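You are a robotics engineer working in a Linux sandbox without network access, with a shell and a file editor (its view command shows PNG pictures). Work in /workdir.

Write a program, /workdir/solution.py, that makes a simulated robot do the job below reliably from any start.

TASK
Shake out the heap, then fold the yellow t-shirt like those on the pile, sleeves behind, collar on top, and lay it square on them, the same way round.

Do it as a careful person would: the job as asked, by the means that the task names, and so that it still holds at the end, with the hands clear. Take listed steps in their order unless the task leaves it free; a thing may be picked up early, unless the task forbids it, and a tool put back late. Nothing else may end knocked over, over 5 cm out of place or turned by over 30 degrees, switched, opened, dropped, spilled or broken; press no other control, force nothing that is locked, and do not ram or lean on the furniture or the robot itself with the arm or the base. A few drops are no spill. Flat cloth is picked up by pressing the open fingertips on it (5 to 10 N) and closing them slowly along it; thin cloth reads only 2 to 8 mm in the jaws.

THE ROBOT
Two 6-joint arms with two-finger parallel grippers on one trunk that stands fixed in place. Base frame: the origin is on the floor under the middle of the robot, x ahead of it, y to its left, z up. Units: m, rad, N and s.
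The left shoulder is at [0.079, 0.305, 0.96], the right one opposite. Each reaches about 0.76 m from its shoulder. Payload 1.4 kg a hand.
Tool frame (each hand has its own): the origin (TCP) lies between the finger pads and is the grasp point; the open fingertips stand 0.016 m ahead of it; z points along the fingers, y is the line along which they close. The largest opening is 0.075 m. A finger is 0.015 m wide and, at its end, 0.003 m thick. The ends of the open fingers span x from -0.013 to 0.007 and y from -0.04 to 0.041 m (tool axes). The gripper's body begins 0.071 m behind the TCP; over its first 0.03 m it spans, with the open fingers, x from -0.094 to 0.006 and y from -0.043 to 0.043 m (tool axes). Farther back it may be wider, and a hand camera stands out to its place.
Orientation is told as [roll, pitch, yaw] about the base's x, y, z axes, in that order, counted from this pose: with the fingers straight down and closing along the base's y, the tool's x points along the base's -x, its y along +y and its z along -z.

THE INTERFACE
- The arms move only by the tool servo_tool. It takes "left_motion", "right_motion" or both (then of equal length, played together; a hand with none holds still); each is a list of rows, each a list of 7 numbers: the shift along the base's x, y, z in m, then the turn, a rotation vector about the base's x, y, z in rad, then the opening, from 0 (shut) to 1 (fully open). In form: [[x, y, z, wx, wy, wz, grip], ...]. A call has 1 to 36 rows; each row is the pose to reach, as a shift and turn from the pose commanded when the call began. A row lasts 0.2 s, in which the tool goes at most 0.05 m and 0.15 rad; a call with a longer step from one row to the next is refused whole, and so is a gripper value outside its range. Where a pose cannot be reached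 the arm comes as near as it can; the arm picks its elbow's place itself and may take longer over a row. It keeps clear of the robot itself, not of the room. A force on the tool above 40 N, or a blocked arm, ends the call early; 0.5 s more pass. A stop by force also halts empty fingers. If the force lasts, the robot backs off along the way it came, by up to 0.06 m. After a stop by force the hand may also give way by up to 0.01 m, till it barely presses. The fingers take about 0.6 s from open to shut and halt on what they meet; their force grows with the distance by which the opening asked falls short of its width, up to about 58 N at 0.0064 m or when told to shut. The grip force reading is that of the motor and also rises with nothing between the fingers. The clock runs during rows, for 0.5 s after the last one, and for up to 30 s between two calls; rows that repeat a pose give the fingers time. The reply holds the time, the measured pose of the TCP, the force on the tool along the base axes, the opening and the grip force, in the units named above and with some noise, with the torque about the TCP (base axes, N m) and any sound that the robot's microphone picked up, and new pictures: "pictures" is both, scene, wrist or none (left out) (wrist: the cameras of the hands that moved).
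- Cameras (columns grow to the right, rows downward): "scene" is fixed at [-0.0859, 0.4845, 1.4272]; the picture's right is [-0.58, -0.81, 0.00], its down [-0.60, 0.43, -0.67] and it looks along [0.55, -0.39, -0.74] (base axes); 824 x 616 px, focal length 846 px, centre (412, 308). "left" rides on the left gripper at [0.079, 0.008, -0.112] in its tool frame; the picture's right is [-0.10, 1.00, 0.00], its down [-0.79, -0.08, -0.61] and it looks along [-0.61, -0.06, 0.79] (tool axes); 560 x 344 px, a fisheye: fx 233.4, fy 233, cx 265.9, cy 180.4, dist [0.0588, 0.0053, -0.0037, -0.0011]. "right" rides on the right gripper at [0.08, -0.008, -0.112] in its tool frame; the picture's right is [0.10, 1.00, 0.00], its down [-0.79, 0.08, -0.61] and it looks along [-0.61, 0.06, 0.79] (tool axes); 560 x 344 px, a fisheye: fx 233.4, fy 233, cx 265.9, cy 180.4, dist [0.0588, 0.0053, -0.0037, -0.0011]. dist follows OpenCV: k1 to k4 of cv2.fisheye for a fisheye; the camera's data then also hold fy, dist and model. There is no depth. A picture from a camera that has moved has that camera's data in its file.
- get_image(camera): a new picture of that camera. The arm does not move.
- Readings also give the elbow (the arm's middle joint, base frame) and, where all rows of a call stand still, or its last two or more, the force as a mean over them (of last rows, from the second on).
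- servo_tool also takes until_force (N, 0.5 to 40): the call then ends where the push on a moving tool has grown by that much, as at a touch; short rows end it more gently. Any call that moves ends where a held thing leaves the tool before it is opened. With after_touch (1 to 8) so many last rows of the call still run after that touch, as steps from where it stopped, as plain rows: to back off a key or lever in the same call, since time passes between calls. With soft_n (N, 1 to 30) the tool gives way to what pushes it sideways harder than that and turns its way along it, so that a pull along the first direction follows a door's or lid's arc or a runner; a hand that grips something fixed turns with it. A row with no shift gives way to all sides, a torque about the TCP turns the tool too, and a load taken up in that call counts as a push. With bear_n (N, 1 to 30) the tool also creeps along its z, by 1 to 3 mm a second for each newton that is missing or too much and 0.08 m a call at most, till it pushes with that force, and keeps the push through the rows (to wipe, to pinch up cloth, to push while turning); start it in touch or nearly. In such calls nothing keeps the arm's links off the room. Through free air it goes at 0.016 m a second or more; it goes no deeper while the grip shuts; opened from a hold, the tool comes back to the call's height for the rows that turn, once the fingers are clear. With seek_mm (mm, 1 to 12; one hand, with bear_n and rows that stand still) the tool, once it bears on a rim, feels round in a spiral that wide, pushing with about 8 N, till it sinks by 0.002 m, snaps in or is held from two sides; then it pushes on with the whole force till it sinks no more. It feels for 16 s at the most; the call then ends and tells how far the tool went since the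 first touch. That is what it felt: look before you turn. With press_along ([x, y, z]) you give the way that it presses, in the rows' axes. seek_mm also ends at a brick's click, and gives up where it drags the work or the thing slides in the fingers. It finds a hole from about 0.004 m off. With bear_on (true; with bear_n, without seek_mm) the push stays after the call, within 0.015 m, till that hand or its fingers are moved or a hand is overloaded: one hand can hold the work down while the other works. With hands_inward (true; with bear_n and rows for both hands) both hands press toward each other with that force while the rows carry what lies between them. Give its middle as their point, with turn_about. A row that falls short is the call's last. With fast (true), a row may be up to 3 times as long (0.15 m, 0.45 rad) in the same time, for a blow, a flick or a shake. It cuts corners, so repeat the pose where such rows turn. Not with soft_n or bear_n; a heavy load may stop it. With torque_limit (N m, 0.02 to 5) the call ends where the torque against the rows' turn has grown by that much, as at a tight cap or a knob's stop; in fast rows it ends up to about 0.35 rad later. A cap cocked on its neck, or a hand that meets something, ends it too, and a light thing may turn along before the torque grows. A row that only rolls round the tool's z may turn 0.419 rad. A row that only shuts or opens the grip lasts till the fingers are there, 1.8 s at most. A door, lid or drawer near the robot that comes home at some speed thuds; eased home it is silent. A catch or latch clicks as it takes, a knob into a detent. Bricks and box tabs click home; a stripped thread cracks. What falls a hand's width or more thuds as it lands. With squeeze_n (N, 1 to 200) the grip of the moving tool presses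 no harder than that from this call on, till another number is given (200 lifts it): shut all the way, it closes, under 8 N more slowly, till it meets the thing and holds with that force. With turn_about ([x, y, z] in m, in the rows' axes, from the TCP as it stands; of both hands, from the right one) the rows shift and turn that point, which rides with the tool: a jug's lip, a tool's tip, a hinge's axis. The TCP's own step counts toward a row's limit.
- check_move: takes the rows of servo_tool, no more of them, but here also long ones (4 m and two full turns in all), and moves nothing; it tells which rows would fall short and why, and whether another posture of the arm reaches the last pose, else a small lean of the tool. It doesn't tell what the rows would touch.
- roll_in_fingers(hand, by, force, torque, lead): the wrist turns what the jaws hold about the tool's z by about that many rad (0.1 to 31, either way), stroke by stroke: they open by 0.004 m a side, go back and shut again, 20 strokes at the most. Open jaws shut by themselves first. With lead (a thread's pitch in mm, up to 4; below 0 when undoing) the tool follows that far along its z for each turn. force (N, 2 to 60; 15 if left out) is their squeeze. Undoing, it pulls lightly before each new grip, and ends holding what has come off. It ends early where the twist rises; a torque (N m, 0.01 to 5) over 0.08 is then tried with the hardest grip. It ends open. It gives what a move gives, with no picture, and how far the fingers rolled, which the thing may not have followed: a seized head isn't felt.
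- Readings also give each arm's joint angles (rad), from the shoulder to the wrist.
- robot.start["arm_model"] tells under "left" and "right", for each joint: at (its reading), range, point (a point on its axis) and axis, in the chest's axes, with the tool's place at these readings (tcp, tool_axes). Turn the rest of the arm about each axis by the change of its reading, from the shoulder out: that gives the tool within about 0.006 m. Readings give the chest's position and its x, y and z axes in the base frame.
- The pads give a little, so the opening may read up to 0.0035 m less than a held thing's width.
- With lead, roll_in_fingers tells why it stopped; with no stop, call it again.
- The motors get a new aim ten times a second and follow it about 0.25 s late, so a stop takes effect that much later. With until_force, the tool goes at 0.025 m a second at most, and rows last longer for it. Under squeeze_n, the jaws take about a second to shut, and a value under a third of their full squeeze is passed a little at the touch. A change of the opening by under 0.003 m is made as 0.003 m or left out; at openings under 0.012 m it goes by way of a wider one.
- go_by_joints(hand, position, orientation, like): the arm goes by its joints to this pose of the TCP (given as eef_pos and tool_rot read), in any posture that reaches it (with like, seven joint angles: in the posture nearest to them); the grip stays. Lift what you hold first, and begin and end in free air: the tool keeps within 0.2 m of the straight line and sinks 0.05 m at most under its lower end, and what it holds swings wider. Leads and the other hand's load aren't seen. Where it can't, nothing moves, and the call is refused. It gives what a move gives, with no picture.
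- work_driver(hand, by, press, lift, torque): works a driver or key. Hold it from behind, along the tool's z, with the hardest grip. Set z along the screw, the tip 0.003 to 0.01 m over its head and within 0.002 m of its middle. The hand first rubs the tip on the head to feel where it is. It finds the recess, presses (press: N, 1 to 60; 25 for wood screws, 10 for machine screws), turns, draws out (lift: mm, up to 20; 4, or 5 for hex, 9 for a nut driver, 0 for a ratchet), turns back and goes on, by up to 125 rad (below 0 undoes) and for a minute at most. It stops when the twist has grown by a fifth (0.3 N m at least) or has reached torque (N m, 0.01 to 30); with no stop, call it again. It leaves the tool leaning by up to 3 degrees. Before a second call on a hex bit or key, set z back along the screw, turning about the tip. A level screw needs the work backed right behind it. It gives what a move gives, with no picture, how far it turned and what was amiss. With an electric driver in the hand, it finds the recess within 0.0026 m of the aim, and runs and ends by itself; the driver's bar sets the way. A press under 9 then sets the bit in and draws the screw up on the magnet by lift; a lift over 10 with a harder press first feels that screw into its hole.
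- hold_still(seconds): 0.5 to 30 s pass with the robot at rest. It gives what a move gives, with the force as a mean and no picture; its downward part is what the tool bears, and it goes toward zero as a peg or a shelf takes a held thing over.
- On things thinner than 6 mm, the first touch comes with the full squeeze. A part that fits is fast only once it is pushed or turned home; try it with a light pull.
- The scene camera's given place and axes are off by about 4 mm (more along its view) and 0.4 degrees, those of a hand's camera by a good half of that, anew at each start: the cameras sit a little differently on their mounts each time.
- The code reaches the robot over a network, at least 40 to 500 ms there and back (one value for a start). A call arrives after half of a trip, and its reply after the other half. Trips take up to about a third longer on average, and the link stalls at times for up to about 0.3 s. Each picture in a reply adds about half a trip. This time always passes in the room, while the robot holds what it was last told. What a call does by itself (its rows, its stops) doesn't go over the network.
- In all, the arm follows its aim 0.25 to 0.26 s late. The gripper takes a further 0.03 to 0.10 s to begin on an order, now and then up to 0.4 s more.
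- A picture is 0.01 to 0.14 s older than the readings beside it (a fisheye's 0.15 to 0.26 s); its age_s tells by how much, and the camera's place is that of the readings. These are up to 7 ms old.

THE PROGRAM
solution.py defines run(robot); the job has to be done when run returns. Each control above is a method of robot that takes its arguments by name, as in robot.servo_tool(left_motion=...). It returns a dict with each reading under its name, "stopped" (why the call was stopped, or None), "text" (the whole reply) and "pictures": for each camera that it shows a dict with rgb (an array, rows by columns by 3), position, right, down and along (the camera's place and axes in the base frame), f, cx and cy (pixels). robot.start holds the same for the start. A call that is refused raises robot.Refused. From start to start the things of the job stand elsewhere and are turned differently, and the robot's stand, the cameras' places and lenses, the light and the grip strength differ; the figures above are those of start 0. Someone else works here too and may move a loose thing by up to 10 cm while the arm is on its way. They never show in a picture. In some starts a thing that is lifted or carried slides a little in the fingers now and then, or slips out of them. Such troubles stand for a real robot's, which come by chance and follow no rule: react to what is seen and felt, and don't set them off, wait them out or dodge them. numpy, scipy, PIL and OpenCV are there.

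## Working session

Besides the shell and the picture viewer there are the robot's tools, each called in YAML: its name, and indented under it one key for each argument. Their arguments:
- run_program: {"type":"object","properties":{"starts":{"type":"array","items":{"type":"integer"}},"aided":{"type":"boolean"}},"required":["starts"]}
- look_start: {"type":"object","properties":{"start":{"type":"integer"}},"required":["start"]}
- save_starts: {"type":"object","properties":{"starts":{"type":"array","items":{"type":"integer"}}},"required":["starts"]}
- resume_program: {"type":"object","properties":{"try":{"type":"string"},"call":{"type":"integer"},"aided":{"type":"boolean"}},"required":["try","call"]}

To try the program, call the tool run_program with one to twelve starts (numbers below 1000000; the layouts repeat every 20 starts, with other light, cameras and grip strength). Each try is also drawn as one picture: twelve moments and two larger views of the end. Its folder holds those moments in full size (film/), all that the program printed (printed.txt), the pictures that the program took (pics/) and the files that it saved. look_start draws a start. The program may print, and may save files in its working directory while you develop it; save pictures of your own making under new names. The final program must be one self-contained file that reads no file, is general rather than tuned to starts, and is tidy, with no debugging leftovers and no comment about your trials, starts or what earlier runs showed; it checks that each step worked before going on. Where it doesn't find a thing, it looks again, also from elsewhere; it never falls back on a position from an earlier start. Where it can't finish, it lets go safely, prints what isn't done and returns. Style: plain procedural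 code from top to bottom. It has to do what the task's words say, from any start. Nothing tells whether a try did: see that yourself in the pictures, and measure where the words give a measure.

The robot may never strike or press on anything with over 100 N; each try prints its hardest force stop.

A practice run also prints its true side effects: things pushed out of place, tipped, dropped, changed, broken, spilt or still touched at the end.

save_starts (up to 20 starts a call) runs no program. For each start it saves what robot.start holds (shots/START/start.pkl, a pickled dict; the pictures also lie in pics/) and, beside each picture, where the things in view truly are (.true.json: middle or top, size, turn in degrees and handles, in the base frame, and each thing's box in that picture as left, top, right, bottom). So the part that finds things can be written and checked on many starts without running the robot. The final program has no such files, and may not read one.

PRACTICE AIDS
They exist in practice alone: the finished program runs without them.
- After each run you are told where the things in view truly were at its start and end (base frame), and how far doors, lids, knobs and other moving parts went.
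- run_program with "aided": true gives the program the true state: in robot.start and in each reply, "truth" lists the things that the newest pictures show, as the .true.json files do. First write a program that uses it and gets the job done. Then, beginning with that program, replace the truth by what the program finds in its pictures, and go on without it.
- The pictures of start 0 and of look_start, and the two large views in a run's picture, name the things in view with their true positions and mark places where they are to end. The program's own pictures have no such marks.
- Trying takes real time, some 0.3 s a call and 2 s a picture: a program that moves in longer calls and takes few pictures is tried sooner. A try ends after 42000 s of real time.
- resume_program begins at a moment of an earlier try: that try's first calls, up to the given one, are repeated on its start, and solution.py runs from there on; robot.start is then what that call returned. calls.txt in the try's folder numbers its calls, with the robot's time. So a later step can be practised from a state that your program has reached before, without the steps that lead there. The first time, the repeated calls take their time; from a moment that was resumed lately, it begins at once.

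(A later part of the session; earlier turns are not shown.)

```bash
cd /workdir; cat dev/m2.py dev/devlog.py
```

```text
# ---------------------------------------------------------------- seeing

def cells(xy):
    return (np.asarray(xy) - CORNER) / CELL


def disc(radius):
    size = 2 * round(radius / CELL) + 1
    return cv2.getStructuringElement(cv2.MORPH_ELLIPSE, (size, size))


def grown(mask, radius):
    return cv2.dilate(mask.astype(np.uint8), disc(radius)) > 0


def sample(image, points):
    where = cells(points).astype(np.float32)
    return cv2.remap(image.astype(np.float32), where[..., 0], where[..., 1], cv2.INTER_LINEAR)


def project(cam, points, widest=1.08):
    x, y, z = np.moveaxis((points - cam["position"]) @ cam["axes"], -1, 0)
    r = np.hypot(x, y) + 1e-9
    a = np.arctan2(r, z)
    bent = np.where(a < widest, a * np.polyval([*cam["dist"][::-1], 1], a * a), 50) / r
    return np.stack([cam["cx"] + cam["f"] * bent * x, cam["cy"] + cam["fy"] * bent * y], -1)


def picture(hand, tag=""):
    """A new picture from the hand's camera, with the gripper blacked out."""
    reply = S["robot"].get_image(camera=hand)
    keep(hand, tag, reply)  #DEV
    cam = dict(reply["pictures"][hand])
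    p, R = measured(hand)
    cam.update(rgb=np.maximum(cam["rgb"], 1), position=np.array(cam["position"]), tcp=p,
               axes=np.column_stack([cam["right"], cam["down"], cam["along"]]))
    finger = FINGER + [0, S["reply"][hand + "_opening"] / 2, 0]
    for part in (finger, finger * [1, -1, 1], PALM):
        cv2.fillConvexPoly(cam["rgb"], cv2.convexHull(np.int32(project(cam, p + part @ R.T, 3))), (0, 0, 0))
    return cam


def from_above(cam, z, turn=(0, 0, 0)):
    """The picture as a map, if all lay at the height z and the hand were off by turn (camera axes)."""
    points = (np.dstack([GRID, np.full(GRID.shape[:2], z)]) - cam["tcp"]) @ rot(cam["axes"] @ turn) + cam["tcp"]
    pixels = project(cam, points).astype(np.float32)
    top = cv2.remap(cam["rgb"], pixels[..., 0], pixels[..., 1], cv2.INTER_LINEAR)
    return top * ~grown(top.max(-1) == 0, CELL)[..., None]


def colours(top):
    """Masks of the yellow cloth, the bare wood, the blue print and pale things."""
    rgb = cv2.GaussianBlur(top.astype(np.float32), (0, 0), 0.8) + 4
    red, green = np.log(rgb[..., 0] / rgb[..., 1]), np.log(rgb[..., 1] / rgb[..., 2])
    score = green - 2 * red
    lit = (rgb.max(-1) > 28) & (top.max(-1) > 0)
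    warm = lit & (red > 0.14) & (green > 0.18) & (score < 0.15)
    cast, warmth = -0.15, 0.7
    if warm.sum() > 500:
        cast, warmth = np.clip(np.median(score[warm]), -0.35, 0.05), np.median((red + green)[warm])
    sure = lit & (score > cast + 0.45) & (green > 0.6)
    margin = np.clip(0.36 * (np.median(score[sure]) - cast), 0.22, 0.45) if sure.sum() > 100 else 0.35
    yellow = lit & (score > cast + margin) & (green > 0.42) & (red > -0.1)
    blue = lit & (red < -0.2) & (green < 0.25) & (rgb[..., 1] > 50)
    pale = lit & ~blue & (red + green < warmth - 0.33) & (rgb[..., 1] > 70)
    return dict(yellow=yellow, blue=blue, pale=pale, wood=lit & ~yellow & ~pale & (red > 0.14) & (green > 0.18))


def largest(mask):
    """The outline of the mask's largest patch, and the patch with its holes filled."""
    mask = cv2.morphologyEx(mask.astype(np.uint8), cv2.MORPH_OPEN, disc(0.003))
    found = cv2.findContours(mask, cv2.RETR_EXTERNAL, cv2.CHAIN_APPROX_NONE)[0]
    if not found:
        return np.zeros((0, 2)), mask > 0
    best = max(found, key=cv2.contourArea)
    return best[:, 0] * CELL + CORNER, cv2.drawContours(np.zeros_like(mask), [best], -1, 1, -1) > 0


def read_view(cams, z):
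    """A map from pictures of the lookout posture, with the shirt's patch and outline."""
    turn = np.linalg.solve(S["weight"], S["evidence"])
    top = from_above(cams[0], z, turn)
    for cam in cams[1:]:
        top = np.where(top.any(-1, keepdims=True), top, from_above(cam, z, turn))
    view = dict(colours(top), cam=cams[0], z=z, turn=turn, unseen=~top.any(-1), light=top[..., :2].mean(-1))
    view["top"] = top  #DEV
    patch = largest(view["yellow"])[1]
    view["outline"], view["patch"] = largest(view["yellow"] | (view["blue"] & grown(patch, 0.02)))
    return view


def shift_of(view, cam, xy, reach):
    """How far the cloth round xy lies in a close picture from where the view has it, and how well the two agree."""
    close = colours(from_above(cam, view["z"]))
    steps = np.arange(-0.11, 0.111, CELL)
    wider = np.arange(-0.11 - reach, 0.111 + reach, CELL)
    window, area = (np.stack(np.meshgrid(s, s), -1) for s in (steps, wider))
    votes = sample(close["yellow"] | close["blue"], xy + window) - sample(close["wood"], xy + window)
    votes *= np.exp(-0.5 * (norm(window) / 0.05) ** 2).astype(np.float32)
    fit = cv2.matchTemplate(2 * sample(view["patch"], xy + area) - 1, votes, cv2.TM_CCORR)
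    shifts = window[0, 0] - area[:fit.shape[0], :fit.shape[1]]
    best = np.unravel_index(np.argmax(fit - 200 * (norm(shifts) / reach) ** 2), fit.shape)
    return shifts[best], fit[best] / (np.abs(votes).sum() + 1)


def learn(view, xy, shift, doubt):
    """Refines the estimate of how far the hand is really turned in the lookout posture."""
    cam, point = view["cam"], at(xy, view["z"])
    ray = point - cam["position"]
    moves = np.cross(cam["axes"].T, point - cam["tcp"])
    J = (moves - np.outer(moves[:, 2] / ray[2], ray))[:, :2].T
    S["weight"] = S["weight"] + J.T @ J / doubt ** 2
    S["evidence"] = S["evidence"] + J.T @ (shift + J @ view["turn"]) / doubt ** 2


def share(mask, frame, across, along):
    """The part of a rectangle in the frame that the mask covers."""
    return sample(mask, world(np.stack(np.meshgrid(np.linspace(*across, 40), np.linspace(*along, 40)), -1), frame)).mean()


def find_tips(view):
    """The corners and ends of the cloth, sharpest first: place, the way into the cloth, and bluntness."""
    outline, kernel = view["outline"], disc(0.035).astype(np.float32)
    blunt = sample(cv2.filter2D(view["patch"].astype(np.float32), -1, kernel / kernel.sum()), outline[None])[0]
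    cloth = GRID[view["patch"]]
    tips = []
    for i in np.argsort(blunt):
        near = norm(outline - outline[i]) < 0.025
        if (blunt[i] < 0.42 or not tips) and blunt[i] <= blunt[near].min() and all(norm(outline[i] - t[0]) > 0.02 for t in tips):
            tips.append((outline[i], unit(cloth[norm(cloth - outline[i]) < 0.05].mean(0) - outline[i]), blunt[i]))
    return tips


def stitches(view, frame, across):
    """How plainly a dark line of stitches runs along the edge on which the frame stands."""
    strip = world(np.stack(np.meshgrid(np.linspace(*across, 80), np.arange(-0.03, 0.08, 0.001)), -1), frame)
    edge = gaussian_filter1d((1 - sample(view["patch"], strip)[:59]).sum(0), 3).round().astype(int)
    light = np.log(5 + np.take_along_axis(sample(view["light"], strip), edge + np.arange(8, 29)[:, None], 0))
    dark = maximum_filter1d((light[:-8] + light[8:]) / 2 - light[4:-4], 3, axis=0)[1:-1]
    return np.quantile(dark, 0.2, axis=1).max()


def find_hem(view, tips, expected):
    """The frame on the middle of the hem that points into the shirt, and the hem's width; or None.

    A doubtful hem counts if it lies at an expected place.
    """
    best, patch = (1.0, None), view["patch"]
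    for (right, _, blunt_right), (left, _, blunt_left) in itertools.permutations(tips, 2):
        half = norm(left - right) / 2
        if not 0.115 < half < 0.18:
            continue
        frame = ((left + right) / 2, -left_of(unit(left - right)))
        middle = (0.03 - half, half - 0.03)
        body = share(patch, frame, middle, (0.025, 0.13)) - share(patch, frame, (-half, half), (-0.06, -0.02))
        if body < 0.85:
            continue
        straight = share(patch, frame, middle, (0.003, 0.015)) - share(patch, frame, middle, (-0.015, -0.003))
        flank = min(share(patch, frame, (s * (half - 0.035), s * (half - 0.015)), (0.02, 0.16))
                    - share(patch, frame, (s * (half + 0.015), s * (half + 0.035)), (0.02, 0.16)) for s in (1, -1))
        score = (body + 0.3 * straight + 0.4 * flank - 2.5 * abs(2 * half - SHIRT_WIDTH) - max(blunt_left, blunt_right)
                 + 11 * np.clip(stitches(view, frame, middle), 0, 0.05) + 0.4 * any(norm(frame[0] - xy) < 0.06 for xy in expected))
        if score > 0.8: log("   hem?", right, left, "score %.2f body %.2f straight %.2f flank %.2f width %.3f seam %.3f" % (score, body, straight, flank, 2 * half, stitches(view, frame, middle)))  #DEV
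        if score > best[0]:
            best = (score, (frame, 2 * half))
    return best[1]


def square_up(view, frame, sides):
    """Fits the frame to the hem and to the given sides of the shirt."""
    for window in (0.04, 0.025, 0.015):
        u, w = local(view["outline"], frame).T
        rows, gaps = [[1, 0, 0], [0, 1, 0], [0, 0, 0.5]], [0, 0, 0]
        for i in np.flatnonzero((np.abs(u) < 0.08 + 0.02 * len(sides)) & (np.abs(w) < window)):
            rows.append([0, 1, -u[i]])
            gaps.append(w[i])
        for side in sides:
            for i in np.flatnonzero((np.abs(u - side * SHIRT_WIDTH / 2) < window) & (w > 0.03) & (w < 0.21)):
                rows.append([1, 0, w[i]])
                gaps.append(u[i] - side * SHIRT_WIDTH / 2)
        across, along, turn = np.linalg.lstsq(np.array(rows), np.array(gaps), rcond=None)[0]
        frame = (world([across, along], frame), heading(bearing(frame[1]) + turn))
    return frame


def follow(before, frame, view, side):
    """Finds a frame of an earlier view again, by the part of the outline that a fold on this side leaves alone."""
    def window(margin):
        return np.stack(np.meshgrid(np.arange(-140 - margin, 141 + margin), np.arange(-135 - margin, 136 + margin)), -1) * CELL

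    centre = np.array([0, SHIRT_LENGTH / 2])
    middle = (world(centre, frame), frame[1])
    rim = grown(before["patch"], 0.02) & grown(~before["patch"], 0.02)
    votes = sample((2.0 * before["patch"] - 1) * rim, world(window(0), middle)) * (side * window(0)[..., 0] < 0.06)
    best = (0.6, None)
    for way in heading(bearing(frame[1]) + np.radians(np.arange(-15, 15.1, 1))):
        fit = cv2.matchTemplate(2 * sample(view["patch"], world(window(55), (middle[0], way))) - 1, votes, cv2.TM_CCORR)
        row, column = np.unravel_index(fit.argmax(), fit.shape)
        if fit.max() / np.abs(votes).sum() > best[0]:
            origin = world((np.array([column, row]) - 55) * CELL - centre, (middle[0], way))
            best = (fit.max() / np.abs(votes).sum(), (origin, way))
    log("FOLLOW", best)  #DEV
    if not best[1]:
        raise Trouble("the shirt has lost its shape")
    return best[1]


def outermost(view, frame, side, along):
    """The point of the outline that lies farthest out on one side, within a stretch of the frame."""
    u, w = local(view["outline"], frame).T
    inside = (w > along[0]) & (w < along[1])
    if not inside.any():
        raise Trouble("the shirt is not where it lay")
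    far = np.max(side * u[inside])
    return np.array([side * far, np.median(w[inside & (side * u > far - 0.005)])])


def ends_at(view, frame, across):
    """Where the cloth begins and ends along the frame, on a line parallel to it."""
    u, w = local(view["outline"], frame).T
    w = w[np.abs(u - across) < 0.008]
    if not len(w):
        raise Trouble("the shirt is not where it lay")
    return w.min(), w.max()


def reaches(view, frame):
    """How far a folded shirt reaches to the frame's left, right, front and back: along most of each edge, and at the most."""
    places, found = local(view["outline"], frame), []
    for (axis, half), side in itertools.product(((0, 0.09), (1, 0.07)), (1, -1)):
        out, along = side * places[:, axis], places[:, 1 - axis]
        profile = [out[np.abs(along - t) < 0.005].max(initial=0) for t in np.linspace(-half, half, 15)]
        found.append((np.median(profile), out.max()))
    return np.transpose(found)


def print_of(view, cloth):
    """The middle and the area of the blue print that lies on the given cloth."""
    count, labels, stats, middles = cv2.connectedComponentsWithStats(view["blue"].astype(np.uint8))
    for i in 1 + np.argsort(-stats[1:, cv2.CC_STAT_AREA])[:6]:
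        blob = labels == i
        if cloth[grown(blob, 0.016) & ~grown(blob, 0.008)].mean() > 0.6:
            return middles[i] * CELL + CORNER, stats[i, cv2.CC_STAT_AREA] * CELL ** 2
    return None, 0.0


def fit_folded(votes, guesses, reach):
    """The frame, near one of the guesses, of the folded shirt's rectangle that takes in the most votes."""
    steps = np.arange(-0.13 - reach, 0.13 + reach, CELL)
    window = np.stack(np.meshgrid(steps, steps), -1)
    size = tuple(2 * round(s / 2 / CELL) + 1 for s in (FOLDED_WIDTH, FOLDED_LENGTH))
    best = None
    for guess in guesses:
        score = cv2.GaussianBlur(cv2.blur(sample(votes, world(window, guess)), size), (0, 0), 3)
        score -= 0.01 * (norm(window) / reach) ** 2 + (norm(window) > reach)
        i = np.unravel_index(score.argmax(), score.shape)
        if best is None or score[i] > best[0]:
            best = (score[i], (world(window[i], guess), guess[1]))
    return best


def find_folded(view, colour, collars=np.arange(0, 6.28, 0.1)):
    """The frame on the middle of a folded shirt of that colour that points to its collar; or None."""
    spot, area = print_of(view, view[colour])
    if area < 0.001:
        return None
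    votes = (view[colour] | view["blue"]) * 1.0 - view["wood"]
    _, frame = fit_folded(votes, [(spot + PRINT_OFFSET * way, way) for way in heading(collars)], 0.02)
    ways = heading(bearing(frame[1]) + np.radians(np.arange(-6, 6.1, 0.5)))
    score, frame = fit_folded(votes, [(frame[0], way) for way in ways], 0.03)
    log("FOLDED", colour, frame, "score %.2f print" % score, local(spot, frame), area)  #DEV
    return frame if score > 0.55 else None


def keep(hand, tag, r):  #DEV
    for t in r.get("truth") or []:  #DEV
        if t["name"].startswith("yellow"): S["truth"] = t  #DEV
        if "white" in t["name"]: S["true pile"] = t  #DEV
    S["n"] = S.get("n", 0) + 1  #DEV
    r = {**S["reply"], **r}  #DEV
    d = dict(hand=hand, cam=r["pictures"][hand], truth=r.get("truth"), tag=tag, t=r["t"], eps=np.linalg.solve(S["weight"], S["evidence"]), weight=S["weight"], evidence=S["evidence"], pile=S.get("true pile"), frame=S.get("frame"))  #DEV
    if hand != "scene": d.update(pose=measured(hand), q=r[hand + "_joint angles"], opening=r[hand + "_opening"])  #DEV
    pickle.dump(d, open("shot_%03d_%03d_%s_%s.pkl" % (S["n"], int(r["t"]), hand, tag), "wb"))  #DEV
    t = S.get("truth", {})  #DEV
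    for u in r.get("truth") or []:  #DEV
        if "folded" in u["name"] and tag != "hover": log("   ", u["name"], u["centre"], u["yaw"], u["tilt"])  #DEV
    if tag not in ("hover", "shut"): log("SNAP", S["n"], tag, hand, t.get("own_corners"), t.get("neck"), t.get("lies_open"), t.get("top_z"))  #DEV
#DEV
#DEV
def snap(hand, tag):  #DEV
    keep(hand, tag, S["robot"].get_image(camera=hand))  #DEV
#DEV
#DEV
```

```bash
cd /workdir; cat dev/m3.py
```

```text
# ---------------------------------------------------------------- looking and handling

def parking():
    return {"right": swing("right", pose_at("right", np.array([0.38, -0.23, 0.98]), 0.3), 0.1)}


def look(spin, tag=""):
    """A picture from the left arm's lookout posture, turned by spin, with the right arm out of the way."""
    play({"left": swing("left", forward("left", LOOKOUT + [spin, 0, 0, 0, 0, 0]), 0.1), **parking()}, rest=2)
    return picture("left", tag)


def spin_for(xy):
    return float(np.clip(azimuth("left", xy) + 0.25, 0, 2.1))


def overview(tag, z=TABLE_Z + 0.004, spin=0.0):
    """A map with the whole shirt on it, from as many sides as that takes."""
    cams = []
    for extra in (0, 0.4, -0.35, 0.9, 1.6):
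        cams.append(look(min(spin + extra, 2.3), tag if not cams else "more"))
        view = read_view(cams, z)
        found = view["patch"].sum() * CELL ** 2 > 0.01
        if found and (len(cams) > 2 or not (grown(view["patch"], 0.006) & view["unseen"]).any()):
            return view
    raise Trouble("the shirt is not to be seen")


def press_and_close(stances):
    """Presses the open fingertips on the cloth with about 8 N and closes them along it, the inner one standing still."""
    rows, grips = {}, {h: opening / WIDEST for h, (*_, opening) in stances.items()}
    for h, (p, R, _, _) in stances.items():
        high, near, deep = ((p + z * UP, R) for z in (0.032, 0.012, 0.007 * norm(R[:2, 2]) - 0.006))
        rows[h] = swing(h, high, grips[h]) + line(high, near, grips[h], 0.021) + line(near, deep, grips[h], 0.007)
    play(rows, pressing=True)
    for _ in range(4):
        lack = {h: 8 - S["reply"][h + "_force"][2] for h in stances}
        rows = {h: [(S["origin"][h][0] - np.clip(lack[h] / 1200, -0.008, 0.006) * UP, R, grips[h])]
                for h, (_, R, _, _) in stances.items() if not -7 < lack[h] < 3}
        if not rows:
            break
        play(rows, pressing=True)
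    play({h: [(S["origin"][h][0] + at(axis, 0) * opening / 2 * slid, R, grips[h] * (1 - shut)) for slid, shut in CLOSING]
          for h, (_, R, axis, opening) in stances.items()}, pressing=True)


def inward(grasps, lean):
    """Leans of that size that point the two hands toward each other."""
    across = unit(grasps["left"][0] - grasps["right"][0])
    return {"left": -lean * across, "right": lean * across}


def pinch(view, grasps, bite=0.022, leans=None, rolls=None, doubt=0.01):
    """grasps: hand -> (a point on the cloth's edge, the way into the cloth). Gives the bite that took hold.

    Each hand corrects its aim by a close picture. One that comes up with too little looks again and bites deeper.
    """
    shifts = {h: np.zeros(2) for h in grasps}
    rolls = dict(rolls or {h: 0 for h in grasps})

    def stance_of(h, depth=bite, dip=0.09):
        edge, way = grasps[h]
        found = stance(h, edge + shifts[h], way, depth, leans[h] if leans else (0, 0), rolls[h], dip)
        if not found:
            raise Trouble("the shirt's edge is out of reach")
        rolls[h] = wrap(split(found[1])[0] - azimuth(h, found[0]))
        return found

    rows = {}
    for h in grasps:
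        *pose, _, opening = stance_of(h)
        high = lifted(h, pose, 0.09)
        rows[h] = swing(h, high, opening / WIDEST) + line(high, lifted(h, pose, 0.06), opening / WIDEST, 0.03)
        log("PINCH", h, grasps[h], split(pose[1]), "r %.3f" % norm(pose[0][:2] - BASE[h][:2]), "opening %.3f" % opening)  #DEV
    for depth, dip, enough in ((bite, 0.09, 0.00195), (bite + 0.009, 0.16, 0.0014), (bite + 0.022, 0.04, 0.0012)):
        play(in_turns(rows), rest=1)
        for h in rows:
            before = shifts[h]
            shifts[h], agreement = shift_of(view, picture(h, "hover"), grasps[h][0], 0.08)
            log("shift", h, shifts[h], "agree %.2f" % agreement)  #DEV
            if norm(shifts[h] - before) > 0.025:
                play({h: swing(h, lifted(h, stance_of(h)[:2], 0.06), S["grip"][h])}, rest=2)
                shifts[h], agreement = shift_of(view, picture(h, "hover"), grasps[h][0], 0.08)
                log("shift again", h, shifts[h], "agree %.2f" % agreement)  #DEV
            if agreement < 0.5:
                raise Trouble("the shirt is not where it lay")
            if depth == bite:
                learn(view, grasps[h][0], shifts[h], doubt if h == "left" else 2 * doubt)
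        log("eps", np.linalg.solve(S["weight"], S["evidence"]))  #DEV
        press_and_close({h: stance_of(h, depth, dip) for h in rows})
        rows = {h: line(S["origin"][h], lifted(h, measured(h), 0.07), 0.7, least=4) for h in rows if not holds(h, enough)}
        if not rows:
            return depth
        log("EMPTY", list(rows), [S["reply"][h + "_opening"] for h in rows])  #DEV
    raise Trouble("the fingers got no hold on the shirt")


def release(hands, away=(0, 0), opening=0.035, sweep=(0, 0)):
    """Opens the hands and lifts them off. With sweep, they first stroke the edge that they held down flat."""
    rows, grip = {}, opening / WIDEST
    for h in hands:
        p, R = S["origin"][h]
        rows[h] = line((p, R), (p + (0.003 + opening / 2 * abs(R[2, 1])) * UP, R), grip, least=3)
        if norm(sweep):
            p, R = pose_at(h, p + at(sweep, 0.006), *split(R))
            rows[h] += line(rows[h][-1], (p, R), grip, 0.02)
        out = pose_at(h, p - (0.025 + 0.04 * norm(R[:2, 2])) * R[:, 2] + at(away, 0), *split(R))
        rows[h] += line(rows[h][-1], out, grip, 0.02) + line(out, lifted(h, out, 0.08), grip)
    play(rows)


def let_go():
    """Puts down what the hands still hold, well on the table, and takes them up from it."""
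    for _ in range(3):
        try:
            high = [h for h in HANDS if holds(h) and fingertips(h)[2] > ground(fingertips(h)[:2]) + 0.07]
            if high:
                middle = np.mean([measured(h)[0] for h in high], 0)
                move = at([0.44, 0.28 if "left" in high else 0.15], middle[2]) - middle
                plans = {}
                for h in high:
                    p = measured(h)[0] + move
                    low = at(p, TABLE_Z + 0.05)
                    plans[h] = ([p], pose_at(h, low, turned_yaw(h, low, 0)))
                carry(plans)
            busy = [h for h in HANDS if S["grip"][h] == 0 or fingertips(h)[2] < TABLE_Z + 0.09]
            if busy:
                release(busy)
            return
        except Trouble as trouble:
            print("While letting go:", trouble)
    play({h: [(*S["origin"][h], 0.5)] * 3 for h in HANDS})


def lay(tops, ends, height=0.042):
    """Lifts the shirt to the tops, shakes it there and draws it out over the table to the ends."""
    hands = list(tops)

    def yaw_for(h, places):
        if len(hands) == 1:
            return 0.0
        now = measured("left")[0] - measured("right")[0]
        return turned_yaw(h, places[h], wrap(bearing(places["left"] - places["right"]) - bearing(now)))

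    drag = np.mean([ends[h] - tops[h][:2] for h in hands], 0)
    high = {h: pose_at(h, tops[h], yaw_for(h, tops)) for h in hands}
    low = {h: pose_at(h, at(ends[h], TABLE_Z + height), yaw_for(h, ends), -0.5 * unit(drag)) for h in hands}
    carry({h: ([measured(h)[0] + 0.1 * UP], high[h]) for h in hands})
    jerk = at(0.06 * unit(drag), -0.1)
    move_held({h: [(p + k * jerk, R, 0) for k in (1, 1, 0, 0, 1, 1, 0, 0, 0)] for h, (p, R) in high.items()}, fast=True)
    snap("scene", "hang")  #DEV
    carry({h: ([at(tops[h], TABLE_Z + 0.028 + 0.9 * norm(drag))], low[h]) for h in hands})
    return unit(drag)


def both(middle, across, span):
    """Places for the two hands, span apart on a line in the direction across."""
    reach = np.zeros(len(middle))
    reach[:2] = span / 2 * heading(across)
    return {"left": middle + reach, "right": middle - reach}


def turn_over(hands, way, steps, lean, step):
    """Carries the held edge through steps of distance along way and height; the fingers end leaning back."""
    plans = {}
    for h in hands:
        R, tip = measured(h)[1], fingertips(h)
        yaw, tilt = split(R)
        kept = tilt - (tilt @ way) * way if len(hands) > 1 else np.zeros(2)
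        tips = [tip + at(gone * way, height) for gone, height in steps]
        R_end = pose_at(h, tips[-1] + 0.016 * UP, yaw, kept - lean * way)[1]
        points = [p - 0.016 * unit(R[:, 2] + (R_end - R)[:, 2] * (k + 1) / len(tips)) for k, p in enumerate(tips)]
        plans[h] = (points[:-1], pose_at(h, points[-1], yaw, split(R_end)[1]))
    carry(plans, step)
```

```bash
cd /workdir; sed -n 1,270p dev/m4.py
```

```text
# ---------------------------------------------------------------- shaking out

def wrists_for(grasps, end):
    """How two hands must lean and roll to take the grasps without the arms meeting; or None.

    The wrists are set against the turn that they will make on the way to the end.
    """
    ends = both(end, 1.22, 0.35)
    turn = wrap(1.22 - bearing(grasps["left"][0] - grasps["right"][0]))
    rolls = {h: (azimuth(h, ends[h]) - azimuth(h, grasps[h][0]) - turn) / 2 for h in HANDS}
    for leans in (inward(grasps, lean) for lean in (0.15, 0.35, 0.55)):
        found = {h: stance(h, edge + 0.01 * heading(azimuth(h, edge)), way, 0.025, leans[h], rolls[h])
                 for h, (edge, way) in grasps.items()}
        if not all(found.values()):
            return None
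        gaps = [clearance({h: lifted(h, pose[:2], rise) for h, pose in found.items()}) for rise in (0, 0.06, 0.125)]
        log("   room", np.round(gaps, 3))  #DEV
        if min(gaps) > 0.048:
            return leans, rolls
    return None


def share_out(pair, end):
    """Gives each of two grasps to the hand on its side; or None if the hands cannot take them."""
    grasps = dict(zip(HANDS, sorted(pair, key=lambda grasp: -grasp[0][1])))
    return grasps if wrists_for(grasps, end) else None


def nearest(tips, xy):
    return min(tips, key=lambda tip: norm(tip[0] - xy))[:2]


def lay_by_tip(view, tips, held, tried):
    """Hangs the shirt from one tip and draws it out in a strip, which has its farthest corner for its other end."""
    held = np.array(held if held else [view["outline"].mean(0)])

    def cost(tip):
        edge, _, blunt = tip
        awkward = abs(norm(edge - BASE["left"][:2]) - 0.38) > 0.17
        return blunt - 0.5 * norm(held - edge).min() + 0.2 * awkward + sum(norm(xy - edge) < 0.04 for xy in tried)

    grasp = next(((edge, way) for edge, way, _ in sorted(tips, key=cost) if stance("left", edge, way, 0.033)), None)
    if not grasp:
        raise Trouble("the shirt is out of reach")
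    tried.append(grasp[0])
    pinch(view, {"left": grasp}, 0.033, doubt=0.02)
    tried.clear()
    way = lay({"left": np.array([0.42, 0.6, 1.34])}, {"left": np.array([0.42, 0.07])})
    held = [fingertips("left")[:2]]
    release(["left"], 0.015 * way)
    return held


def take_off_pile(view):
    """Lifts the shirt straight off the pile by its thickest part and lays it on the table."""
    depth = cv2.distanceTransform(view["patch"].astype(np.uint8), cv2.DIST_L2, 5)
    spot = GRID[np.unravel_index(depth.argmax(), depth.shape)]
    way = heading(azimuth("left", spot) - np.pi / 2)
    pinch(view, {"left": (spot - 0.015 * way, way)}, doubt=1)
    snap("left", "pinched")  #DEV
    carry({"left": ([], lifted("left", measured("left"), 0.38))})
    snap("left", "towing")  #DEV
    way = lay({"left": np.array([0.42, 0.6, 1.34])}, {"left": np.array([0.42, 0.15])})
    held = [fingertips("left")[:2]]
    release(["left"], 0.015 * way)
    return held


def take_pair(view, grasps, end, bite=0.022):
    """Pinches with both hands. Gives how far apart they hold the shirt."""
    pinch(view, grasps, bite, *wrists_for(grasps, end))
    return norm(fingertips("left") - fingertips("right"))


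def lay_by_pair(view, grasps, end):
    """Hangs the shirt from two tips and lays it away from the robot, so that what hung down lies near."""
    top, end = np.array([0.26, 0.3, 1.21]), np.array(end)
    span = min(take_pair(view, grasps, TIPS_PLACE, 0.028) - 0.005, 0.46)
    way = lay(both(top, 1.31, span), both(end, 1.31, span))
    held = [fingertips(h)[:2] for h in HANDS]
    release(HANDS, 0.015 * way)
    return held


def lay_by_hem(view, grasps):
    """Hangs the shirt from its hem and lays it flat toward the robot."""
    top, end, span = np.array([0.659, 0.139, 1.23]), HEM_PLACE, SHIRT_WIDTH - 0.035
    span = min(take_pair(view, grasps, HEM_PLACE) + 0.04, span)
    way = lay(both(top, 1.18, span), both(end, 1.18, span), 0.032)
    held = [fingertips(h)[:2] for h in HANDS]
    release(HANDS, 0.015 * way)
    return held


def change_hands(view, grasps):
    """Lays the hem down so that each hand can take the corner that the other one had."""
    top, end, span = np.array([0.33, 0.43, 1.2]), np.array([0.39, 0.3]), SHIRT_WIDTH - 0.035
    span = min(take_pair(view, grasps, HEM_PLACE) + 0.02, span)
    way = lay(both(top, 1.1, span), both(end, 1.05, span))
    pivot = fingertips("right")[:2]
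    release(["right"], 0.015 * way)
    play(parking())
    arc = [at(pivot + (span - 0.01) * heading(a), TABLE_Z + 0.035) for a in np.linspace(1.05, -0.8, 7)[1:]]
    carry({"left": (arc[:-1], pose_at("left", arc[-1], turned_yaw("left", arc[-1], -1.85)))}, 0.035)
    held = [pivot, fingertips("left")[:2]]
    release(["left"], 0.015 * unit(arc[-1] - arc[-2])[:2])
    return held


def edge_near(view, xy, way):
    """A grasp on the edge that lies just behind xy."""
    u, w = local(view["outline"], (xy - 0.02 * way, way)).T
    return view["outline"][np.argmin(np.hypot(2 * u, w))], way


def lies_flat(view, frame):
    """Whether the body lies spread out with straight sides and square corners."""
    body = share(view["patch"], frame, (-0.14, 0.14), (0.008, 0.36))
    corner = min(share(view["patch"], frame, (s * 0.125, s * 0.145), (0.005, 0.025)) for s in (1, -1))
    length = min(ends_at(view, frame, s * 0.075)[1] for s in (1, -1))
    bend = max(np.ptp([outermost(view, frame, s, (w - 0.01, w + 0.01))[0] for w in (0.03, 0.1, 0.18)]) for s in (1, -1))
    log("FLAT? body %.3f corner %.2f length %.3f sleeve %.2f bend %.3f" % (body, corner, length, least_sleeve(view, frame), bend), frame)  #DEV
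    return body > 0.99 and corner > 0.7 and length > SHIRT_LENGTH - 0.03 and bend < 0.018


def least_sleeve(view, frame):
    """How much is to be seen of the sleeve that shows less."""
    return min(share(view["patch"], frame, (s * 0.165, s * 0.215), (0.22, 0.42)) for s in (1, -1))


def shoulder_grasps(view, frame):
    """Grasps at the far corners of a shirt that lies in the frame of its hem."""
    u, w = local(view["outline"], frame).T
    ways = [unit(frame[1] + side * left_of(frame[1])) for side in (1, -1)]
    return share_out([(view["outline"][np.argmax(w + side * u)], -way) for side, way in zip((1, -1), ways)], TIPS_PLACE)


def choose_pair(tips, held, last):
    """Grasps at the two ends of a strip; or at the point that hung lowest and the held tip farthest from it."""
    if last == "tip":
        far = max(tips, key=lambda tip: norm(tip[0] - held[0]))[:2]
        near = nearest(tips, held[0])
        log("   strip", norm(far[0] - near[0]))  #DEV
        return share_out((far, near), TIPS_PLACE) if norm(far[0] - near[0]) > 0.43 else None
    depths = np.array([abs(local(tip[0], (held[0], unit(held[1] - held[0])))[0]) for tip in tips])
    peak = tips[np.argmax(depths + [0.4 * norm(tip[0] - held).max() - 0.4 * tip[2] for tip in tips])][:2]
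    log("   peak", max(depths), peak)  #DEV
    pairs = (share_out((peak, nearest(tips, xy)), TIPS_PLACE) for xy in sorted(held, key=lambda xy: -norm(xy - peak[0])))
    return next(filter(None, pairs), None) if max(depths) > 0.17 else None


def shake_out():
    """Lifts, shakes and lays the shirt until it lies flat on its front, hem near. Gives the view and the hem's frame."""
    moves, held, tried = [], [], []
    while S["reply"]["t"] < TIME_LIMIT:
        last, hems = moves[-1] if moves else None, sum(move not in ("tip", "pair") for move in moves)
        try:
            view = overview("after_%s" % last, TABLE_Z + (0.004 if last == "hem" else 0.008))
            if S["pile"] and off_pile(view["outline"], S["pile"]).min() < 0.01:
                held, moves = take_off_pile(overview("onpile", PILE_Z, spin_for(S["pile"][0]))), []
                continue
            tips = find_tips(view)
            hem = find_hem(view, tips, [np.mean(held, 0)] if last in ("hem", "change") else [])
            printed = print_of(view, view["yellow"])[1]
            log("STATE", last, "hem", hem, "print", printed)  #DEV
            grasps, move = None, "hem"
            if hem:
                frame, width = hem
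                if last == "hem" and printed < 0.0003:
                    squared = square_up(view, frame, (1, -1))
                    sleeve = least_sleeve(view, squared)
                    if lies_flat(view, squared) and sleeve > (0.08 if hems < 3 else 0.03):
                        return view, squared
                    if sleeve < 0.03 and "shoulders" not in moves[-3:] and hems < 6:
                        grasps = shoulder_grasps(view, squared)
                        move = "shoulders" if grasps else "hem"
                corners = [(world([u, ends_at(view, frame, u)[0]], frame), frame[1])
                           for u in (width / 2 - 0.02, 0.02 - width / 2)]
                if not grasps and hems < 7 and moves[-4:] != ["hem"] * 4:
                    grasps = share_out(corners, HEM_PLACE)
                    if grasps and last != "change" and (printed > 0.002) != (grasps["right"] is corners[0]):
                        move = "change"
            if not grasps and last in ("hem", "change") and moves[-2:] != ["hem"] * 2 and hems < 7:
                grasps = share_out([edge_near(view, xy, left_of(unit(held[1] - held[0]))) for xy in held], HEM_PLACE)
            if not grasps and (moves[-2:] == ["tip", "tip"] or last == "pair" and moves.count("pair") < 4):
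                grasps, move = choose_pair(tips, held, last), "pair"
            if not grasps:
                move, moves = "tip", moves if last == "tip" else []
                if hem and any(stance("left", *corner, 0.033) for corner in corners):
                    tips, moves = [(*corner, 0) for corner in corners], ["tip"]
            log("MOVE", move)  #DEV
            if move == "tip":
                held = lay_by_tip(view, tips, held, tried)
            elif move == "pair":
                held = lay_by_pair(view, grasps, (0.55, 0.187) if last == "tip" else TIPS_PLACE)
            elif move == "shoulders":
                held = lay_by_pair(view, grasps, (0.66, 0.18))
            else:
                held = lay_by_hem(view, grasps) if move == "hem" else change_hands(view, grasps)
            moves.append(move)
        except Trouble as trouble:
            print("While shaking out:", trouble)
            log("TROUBLE", trouble)  #DEV
            let_go()
            moves += ["failed"] * 3
    raise Trouble("the shirt would not lie flat")


# ---------------------------------------------------------------- folding

def fold_in(view, frame, side, point, to_along, crease):
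    """Turns a point of the shirt's edge over onto its back, so that the side comes to the width of the pile."""
    way = -side * left_of(frame[1])
    bite = pinch(view, {"left": (world(point, frame), way)})
    move = max(2 * (abs(point[0]) - bite - crease), 0.04) * way + (to_along - point[1]) * frame[1]
    steps = [(norm(move) * (1 - math.cos(a)) / 2, 0.4 * norm(move) * math.sin(a) + 0.016 * a / np.pi)
             for a in np.linspace(0, np.pi, 7)[1:]]
    turn_over(["left"], unit(move), steps, 0.6, 0.03)
    release(["left"], 0.01 * way)


def fold_side(view, frame, side):
    """Folds one side onto the back: the hem's corner, the sleeve, then whatever still sticks out."""
    flat = (view, frame)
    level = np.clip(outermost(view, frame, side, (0.22, 0.44))[1], 0.29, 0.35)
    tucks = 0
    for _ in range(7):
        corner, sleeve, widest = (outermost(view, frame, side, along) for along in ((0.012, 0.035), (0.2, 0.44), (0.02, 0.44)))
        log("WIDTHS", side, np.array([side * outermost(view, frame, side, (w - 0.01, w + 0.01))[0] for w in (0.025, 0.1, 0.2, 0.3, 0.37)]), "corner", corner, "sleeve", sleeve, "widest", widest)  #DEV
        if side * corner[0] > 0.125:
            point, to_along, crease = np.array([corner[0], 0.028]), 0.043, 0.0945 - 0.0025 * side
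            log("MOVE corner", side, point)  #DEV
        elif side * sleeve[0] > 0.15:
            point, to_along, crease = sleeve, level + 0.01, 0.0805 + 0.0075 * side
            log("MOVE sleeve", side, point)  #DEV
        elif side * widest[0] > (0.107 if tucks < 2 else 0.12):
            to_along, crease, tucks = np.clip(widest[1], 0.03, 0.37), 0.076, tucks + 1
            point = outermost(view, frame, side, (to_along - 0.005, to_along + 0.005))
            log("MOVE tuck", side, point)  #DEV
        else:
            return view, frame
        try:
            fold_in(view, frame, side, point, to_along, crease)
        except Trouble as trouble:
            print("While folding a side:", trouble)
            log("TROUBLE", trouble)  #DEV
            let_go()
        view = overview("side")
        frame = follow(*flat, view, side)
        S["frame"] = frame  #DEV
    raise Trouble("a side would not stay folded")


def near_sides(view, frame):
    """How far the narrow shirt reaches to the left and to the right at its near end."""
    start = ends_at(view, frame, 0)[0]
    return np.array([outermost(view, frame, s, (start, start + 0.05))[0] for s in (1, -1)])


def near_corners(view, frame):
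    """Grasps for both hands at the near end of the narrow shirt."""
    sides = near_sides(view, frame)
    half = np.clip((sides[0] - sides[1]) / 2 - 0.02, 0.068, 0.08)
    return {h: (world([u, ends_at(view, frame, u)[0]], frame), frame[1])
            for h, u in zip(HANDS, sides.mean() + np.array([half, -half]))}


def fold_in_half(view, frame):
    """Folds the hem onto the shoulders. Lifting it first draws the shirt nearer."""
    log("MOVE half")  #DEV
```

```bash
cd /workdir; sed -n 270,520p dev/m4.py
```

```text
    log("MOVE half")  #DEV
    hem, shoulders = (world([np.mean([outermost(view, frame, s, (w - 0.03, w + 0.03))[0] for s in (1, -1)]), w], frame)
                      for w in (0.03, 0.35))
    log("AXIS", local(hem, frame), local(shoulders, frame))  #DEV
    frame = (hem - 0.03 * frame[1], unit(shoulders - hem))
    length = np.mean([np.ptp(ends_at(view, frame, u)) for u in (0.06, -0.06)])
    far = 0.307 + 1.2 * np.clip(length - 0.42, -0.02, 0.02)
    log("LENGTH", length, far)  #DEV
    corners = near_corners(view, frame)
    pinch(view, corners, 0.026, inward(corners, 0.3))
    steps = [(part * far, height) for part, height in ((0, 0.18), (0.32, 0.175), (0.65, 0.15), (0.87, 0.085), (1, 0.025))]
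    turn_over(HANDS, frame[1], steps, 0.3, 0.04)
    release(HANDS, 0.01 * frame[1])
    view = overview("half", TABLE_Z + 0.015)
    places = local(view["outline"], frame)
    size = np.ptp(places, axis=0)
    log("HALF", size, places.min(0), places.max(0))  #DEV
    if np.any(np.abs(size - [FOLDED_WIDTH, FOLDED_LENGTH]) > 0.06):
        raise Trouble("the fold came out askew")
    return view, (world(places.min(0) + [size[0] / 2, 0], frame), frame[1])


def turn_face_up(view, frame):
    """Lifts the folded shirt by its fold and lays it down on its other side."""
    log("MOVE flip")  #DEV
    corners = near_corners(view, frame)
    pinch(view, corners, 0.03, inward(corners, 0.3), doubt=0.02)
    now = {h: measured(h) for h in HANDS}
    across = (now["left"][0] - now["right"][0])[:2]
    up, down = {}, {}
    for h, side in zip(HANDS, (1, -1)):
        yaw = split(now[h][1])[0] + bearing(left_of(RUNWAY[1])) - bearing(across)
        lean = -0.3 * side * left_of(RUNWAY[1])
        top, *via, end = (at(world([side * (norm(across) / 2 + 0.002), along], RUNWAY), z)
                          for along, z in ((0, 0.985), (0.09, 0.915), (0.21, 0.805), (0.258, 0.772)))
        up[h] = ([now[h][0] + at(0.05 * frame[1], 0.13), now[h][0] + at(0.03 * frame[1], 0.23)], pose_at(h, top, yaw, lean))
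        down[h] = (via, pose_at(h, end, yaw, lean - 0.4 * RUNWAY[1]))
    carry(up, 0.04)
    carry(down, 0.03)
    release(HANDS, 0.01 * RUNWAY[1], 0.03, 0.035 * RUNWAY[1])


# ---------------------------------------------------------------- stacking

def pile_in(cam):
    return find_folded(read_view([cam], PILE_Z - 0.01), "pale")


def find_pile():
    """Finds the pile from above, then measures its place from close by. Gives the picture from above."""
    for spin in (1.7, 2.1, 1.3, 0.9, 1.7):
        cam = look(spin, "pile")
        pile = pile_in(cam)
        if pile and abs(spin - spin_for(pile[0])) > 0.3:
            cam = look(spin_for(pile[0]), "pile")
            pile = pile_in(cam)
        if not pile:
            continue
        hover = pose_at("left", at(pile[0] - 0.04 * pile[1], PILE_Z + 0.08), bearing(pile[1]) + np.pi / 2)
        if bearing(pile[1]) > 0.79:
            hover = blade_poses([np.array([*world([0.05, 0], pile), PILE_Z + 0.06, bearing(pile[1]), 0.2])])[0]
        play({"left": swing("left", hover, 0.1)}, rest=2)
        close = colours(from_above(picture("left", "pileclose"), PILE_Z - 0.008))
        score, S["pile"] = fit_folded((close["pale"] | close["blue"]) * 1.0 - close["wood"], [pile], 0.04)
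        log("PILE", pile, "close", S["pile"], score, "true", S.get("true pile"))  #DEV
        if score > 0.3:
            return cam
    raise Trouble("the pile is not to be seen")


def goal_on_pile():
    """The pile's frame, moved a little if the shirt's corner would come to lie against the beam."""
    gap = world([-FOLDED_WIDTH / 2, -FOLDED_LENGTH / 2], S["pile"])[1] - BEAM[1][1]
    return S["pile"][0] + [0, np.clip(0.01 - gap, 0, 0.008)], S["pile"][1]


def launch_path(start, way):
    """The fingers' path and the shirt's heading that bring it round to the launch place.

    The shirt follows like a trailer with its axle 0.135 behind the fingers.
    """
    count, first = 60, bearing(way)
    last = first + 2 + wrap(bearing(-LAUNCH[1]) - first - 2)

    def unroll(x):
        angles = np.interp(np.linspace(0, 1, count), np.linspace(0, 1, len(x)), [first, *x[1:]])
        ways = heading(angles)
        return start + (np.cumsum(ways, 0) - way) * x[0] / (count - 1) + 0.135 * (ways - way), angles

    def faults(x):
        path, angles = unroll(x)
        return np.concatenate([200 * (path[-1] - LAUNCH[0]), [x[0], 10 * (angles[-1] - last)],
                               0.15 * np.diff(angles) / math.sqrt(x[0] / count),
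                               40 * np.maximum(norm(path - BASE["left"][:2]) - 0.6, 0)])

    guess = [1.3 * norm(LAUNCH[0] - start) + 0.1, *np.linspace(first, last, 12)[1:]]
    return unroll(least_squares(faults, guess, bounds=([0.02] + [-np.inf] * 11, np.inf)).x)


def take_fold(view, folded, offset, bite, lean):
    """Pinches the fold so far to the right of its middle, the fingers leaning to the right."""
    across = np.mean(near_sides(view, folded)) - offset
    edge, way = world([across, ends_at(view, folded, across)[0]], folded), folded[1]
    roll = wrap(bearing(way) + np.pi / 2 - azimuth("left", edge))
    return pinch(view, {"left": (edge, way)}, bite, {"left": -lean * left_of(way)}, {"left": roll}, doubt=0.02)


def turn_round(view, folded):
    """Draws the folded shirt flat over the table to the launch place, where its collar points away from the robot."""
    log("MOVE tow")  #DEV
    take_fold(view, folded, 0, 0.03, -0.2)
    carry({"left": ([], lifted("left", measured("left"), 0.022))}, 0.012)
    path, angles = launch_path(fingertips("left")[:2], -folded[1])
    poses, extra = [S["origin"]["left"]], np.zeros(2)
    yaws = split(poses[0][1])[0] + angles - angles[0]
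    for xy, yaw, lean in list(zip(path, yaws, -0.3 * left_of(heading(angles))))[1:]:
        p, R = pose_at("left", at(xy, TABLE_Z + 0.038), yaw, lean + 0.7 * extra)
        poses.append((p - 0.016 * (UP + R[:, 2]), R))
        extra = split(R)[1] - lean
    move_held(into_rows({"left": poses}, 0, 0.035), rest=1)
    release(["left"], opening=0.025, sweep=-0.025 * LAUNCH[1])


def blade_poses(keys):
    """Poses that hold the fold level along the fingers' slanted edges, as nearly as the arm allows.

    A key is the fingertips' place, the bearing of the collar and how far the fingers lean toward it.
    """
    def pose(key, change):
        way = heading(key[3])
        R = rot(at(-(key[4] + change[1]) * left_of(way), 0)) @ posed(key[3] + np.pi / 2, (change[0] - BLADE_LEAN) * left_of(way))
        return key[:3] - 0.016 * R[:, 2], R

    options = sorted(itertools.product(np.arange(0, 0.7, 0.03), np.arange(-0.6, 0.21, 0.1)), key=lambda c: 2 * c[0] + abs(c[1]))
    changes = [next((c for c in options if allowed("left", *pose(key, c), slack=0.01)), None) for key in keys]
    if None in changes:
        raise Trouble("the pile is out of reach")
    return [pose(*pair) for pair in zip(keys, gaussian_filter1d(np.array(changes), 1.5, axis=0, mode="nearest"))]


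def lay_on_pile(view, folded):
    """Lifts the shirt by its fold, sets its collar on the pile's collar and lowers it about that end."""
    log("MOVE lay")  #DEV
    goal = goal_on_pile()
    length = np.ptp(local(view["outline"], folded)[:, 1])
    hang = length + 0.005 - take_fold(view, folded, BLADE_OFFSET, 0.052, BLADE_LEAN)
    snap("left", "pinched")  #DEV
    up = [[*fingertips("left") + at(gone * folded[1], rise), bearing(folded[1]), lean]
          for gone, rise, lean in ((0, 0, 0.09), (0.02, 0.1, 0.1), (0.04, 0.16, 0.2), (0.07, 0.24, 0.3))]
    down = [[*world([-BLADE_OFFSET, length / 2 - 0.005 - part * hang * math.cos(angle)], goal),
             PILE_Z + part * hang * math.sin(angle), bearing(goal[1]), 0.4]
            for part, angle in ((1.15, 1.62), (1, 1.57), (0.93, 1.15), (0.93, 0.75), (0.97, 0.4), (1, 0.15))]
    for keys in map(np.array, (up, up[-1:] + down[:1], down)):
        steps = np.vstack([np.linspace(a, b, math.ceil(norm(b[:3] - a[:3]) / 0.012) + 1)[1:] for a, b in zip(keys, keys[1:])])
        move_held(into_rows({"left": [S["origin"]["left"]] + blade_poses(steps)}, 0, 0.026), rest=1)
        snap("left", "towing")  #DEV
    release(["left"], opening=0.025, sweep=-0.02 * goal[1])
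    snap("left", "released")  #DEV
    pat(goal, length)


def pat(frame, length):
    """Presses the fold flat where the fingers have curled it up."""
    rows, pose = [], S["origin"]["left"]
    for across in (0, -0.055, 0.055):
        low = pose_at("left", at(world([across, 0.025 - length / 2], frame), PILE_Z + 0.026), bearing(frame[1]) + np.pi / 2)
        high = lifted("left", low, 0.06)
        rows += line(pose, high, 0.33) + line(high, low, 0.33, 0.015) + line(low, high, 0.33, 0.03)
        pose = high
    play({"left": rows})


def misfit(view, pile):
    """The worst of the ways in which the shirt fails to match the pile, as a part of what is tolerable."""
    folded = find_folded(view, "yellow", bearing(pile[1]) + np.arange(-0.5, 0.51, 0.1))
    if not folded:
        return np.inf
    usual, most = reaches(view, folded)
    sizes = ((usual + most) / 2 - PILE_EDGES).reshape(2, 2).sum(1)
    edges = np.mean(reaches(view, pile), 0) - PILE_EDGES
    turn = wrap(bearing(folded[1]) - bearing(pile[1]))
    centring = local(print_of(view, view["yellow"])[0], folded)[0]
    log("FINAL sizes", sizes, "edges", edges, "out", most - usual, "turn %.2f print %.3f" % (turn, centring))  #DEV
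    return np.abs([*sizes / 0.023, *edges / 0.022, *(most - usual) / 0.017, turn / 0.15, centring / 0.02]).max()


def bring_to_launch(leeway):
    """Checks the fold from the front and turns the shirt round. Gives a view of it and its frame."""
    collar, spin = np.pi - 0.3, 0.0
    for _ in range(4):
        view = overview("flipped", TABLE_Z + 0.015, spin)
        folded = find_folded(view, "yellow", collar + np.arange(-1, 1.01, 0.1))
        if not folded:
            raise Trouble("the folded shirt does not show its front")
        log("CHECK", *reaches(view, folded))  #DEV
        if np.abs((reaches(view, folded)[0] - PILE_EDGES).reshape(2, 2).sum(1)).max() > 0.028 * leeway:
            raise Trouble("the folded shirt is not of the pile's size")
        if folded[1] @ LAUNCH[1] > 0.85 and norm(local(folded[0], LAUNCH) - [0, 0.09]) < 0.08:
            return view, folded
        try:
            turn_round(view, folded)
        except Trouble as trouble:
            print("While turning the shirt round:", trouble)
            log("TROUBLE", trouble)  #DEV
            let_go()
        collar, spin = split(measured("left")[1])[0] - np.pi / 2, 0.6
    raise Trouble("the folded shirt would not turn round")


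def stack(leeway):
    """Turns the folded shirt round and lays it on the pile. Gives its misfit there."""
    view, folded = bring_to_launch(leeway)
    above = find_pile()
    lay_on_pile(view, folded)
    pile = pile_in(above)
    return misfit(overview("flipped", PILE_Z + 0.015, spin_for(pile[0])), pile)


def run(robot):
    S.update(robot=robot, reply=robot.start, grip={h: 1.0 for h in HANDS}, pile=None,
             weight=np.eye(3) / 0.05 ** 2, evidence=np.zeros(3))
    S["origin"] = {h: measured(h) for h in HANDS}
    for attempt in itertools.count():
        try:
            view, frame = shake_out()
            for side in (1, -1):
                view, frame = fold_side(view, frame, side)
            turn_face_up(*fold_in_half(view, frame))
            last = S["reply"]["t"] > TIME_LIMIT - 330
            worst = stack(2 if last else 1)
            log("MISFIT %.2f" % worst)  #DEV
            if worst < 1 + 0.05 * attempt:
                return
            print("The shirt does not lie neatly on the pile.")
            if last:
                return
        except Trouble as trouble:
            print("A step failed:", trouble)
            log("TROUBLE", trouble)  #DEV
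            let_go()
            if S["reply"]["t"] > TIME_LIMIT:
                print("The shirt is not folded and stacked.")
                return
        except Exception as e:  #DEV
            import traceback  #DEV
            log(traceback.format_exc())  #DEV
            print(repr(e))  #DEV
            return  #DEV
```

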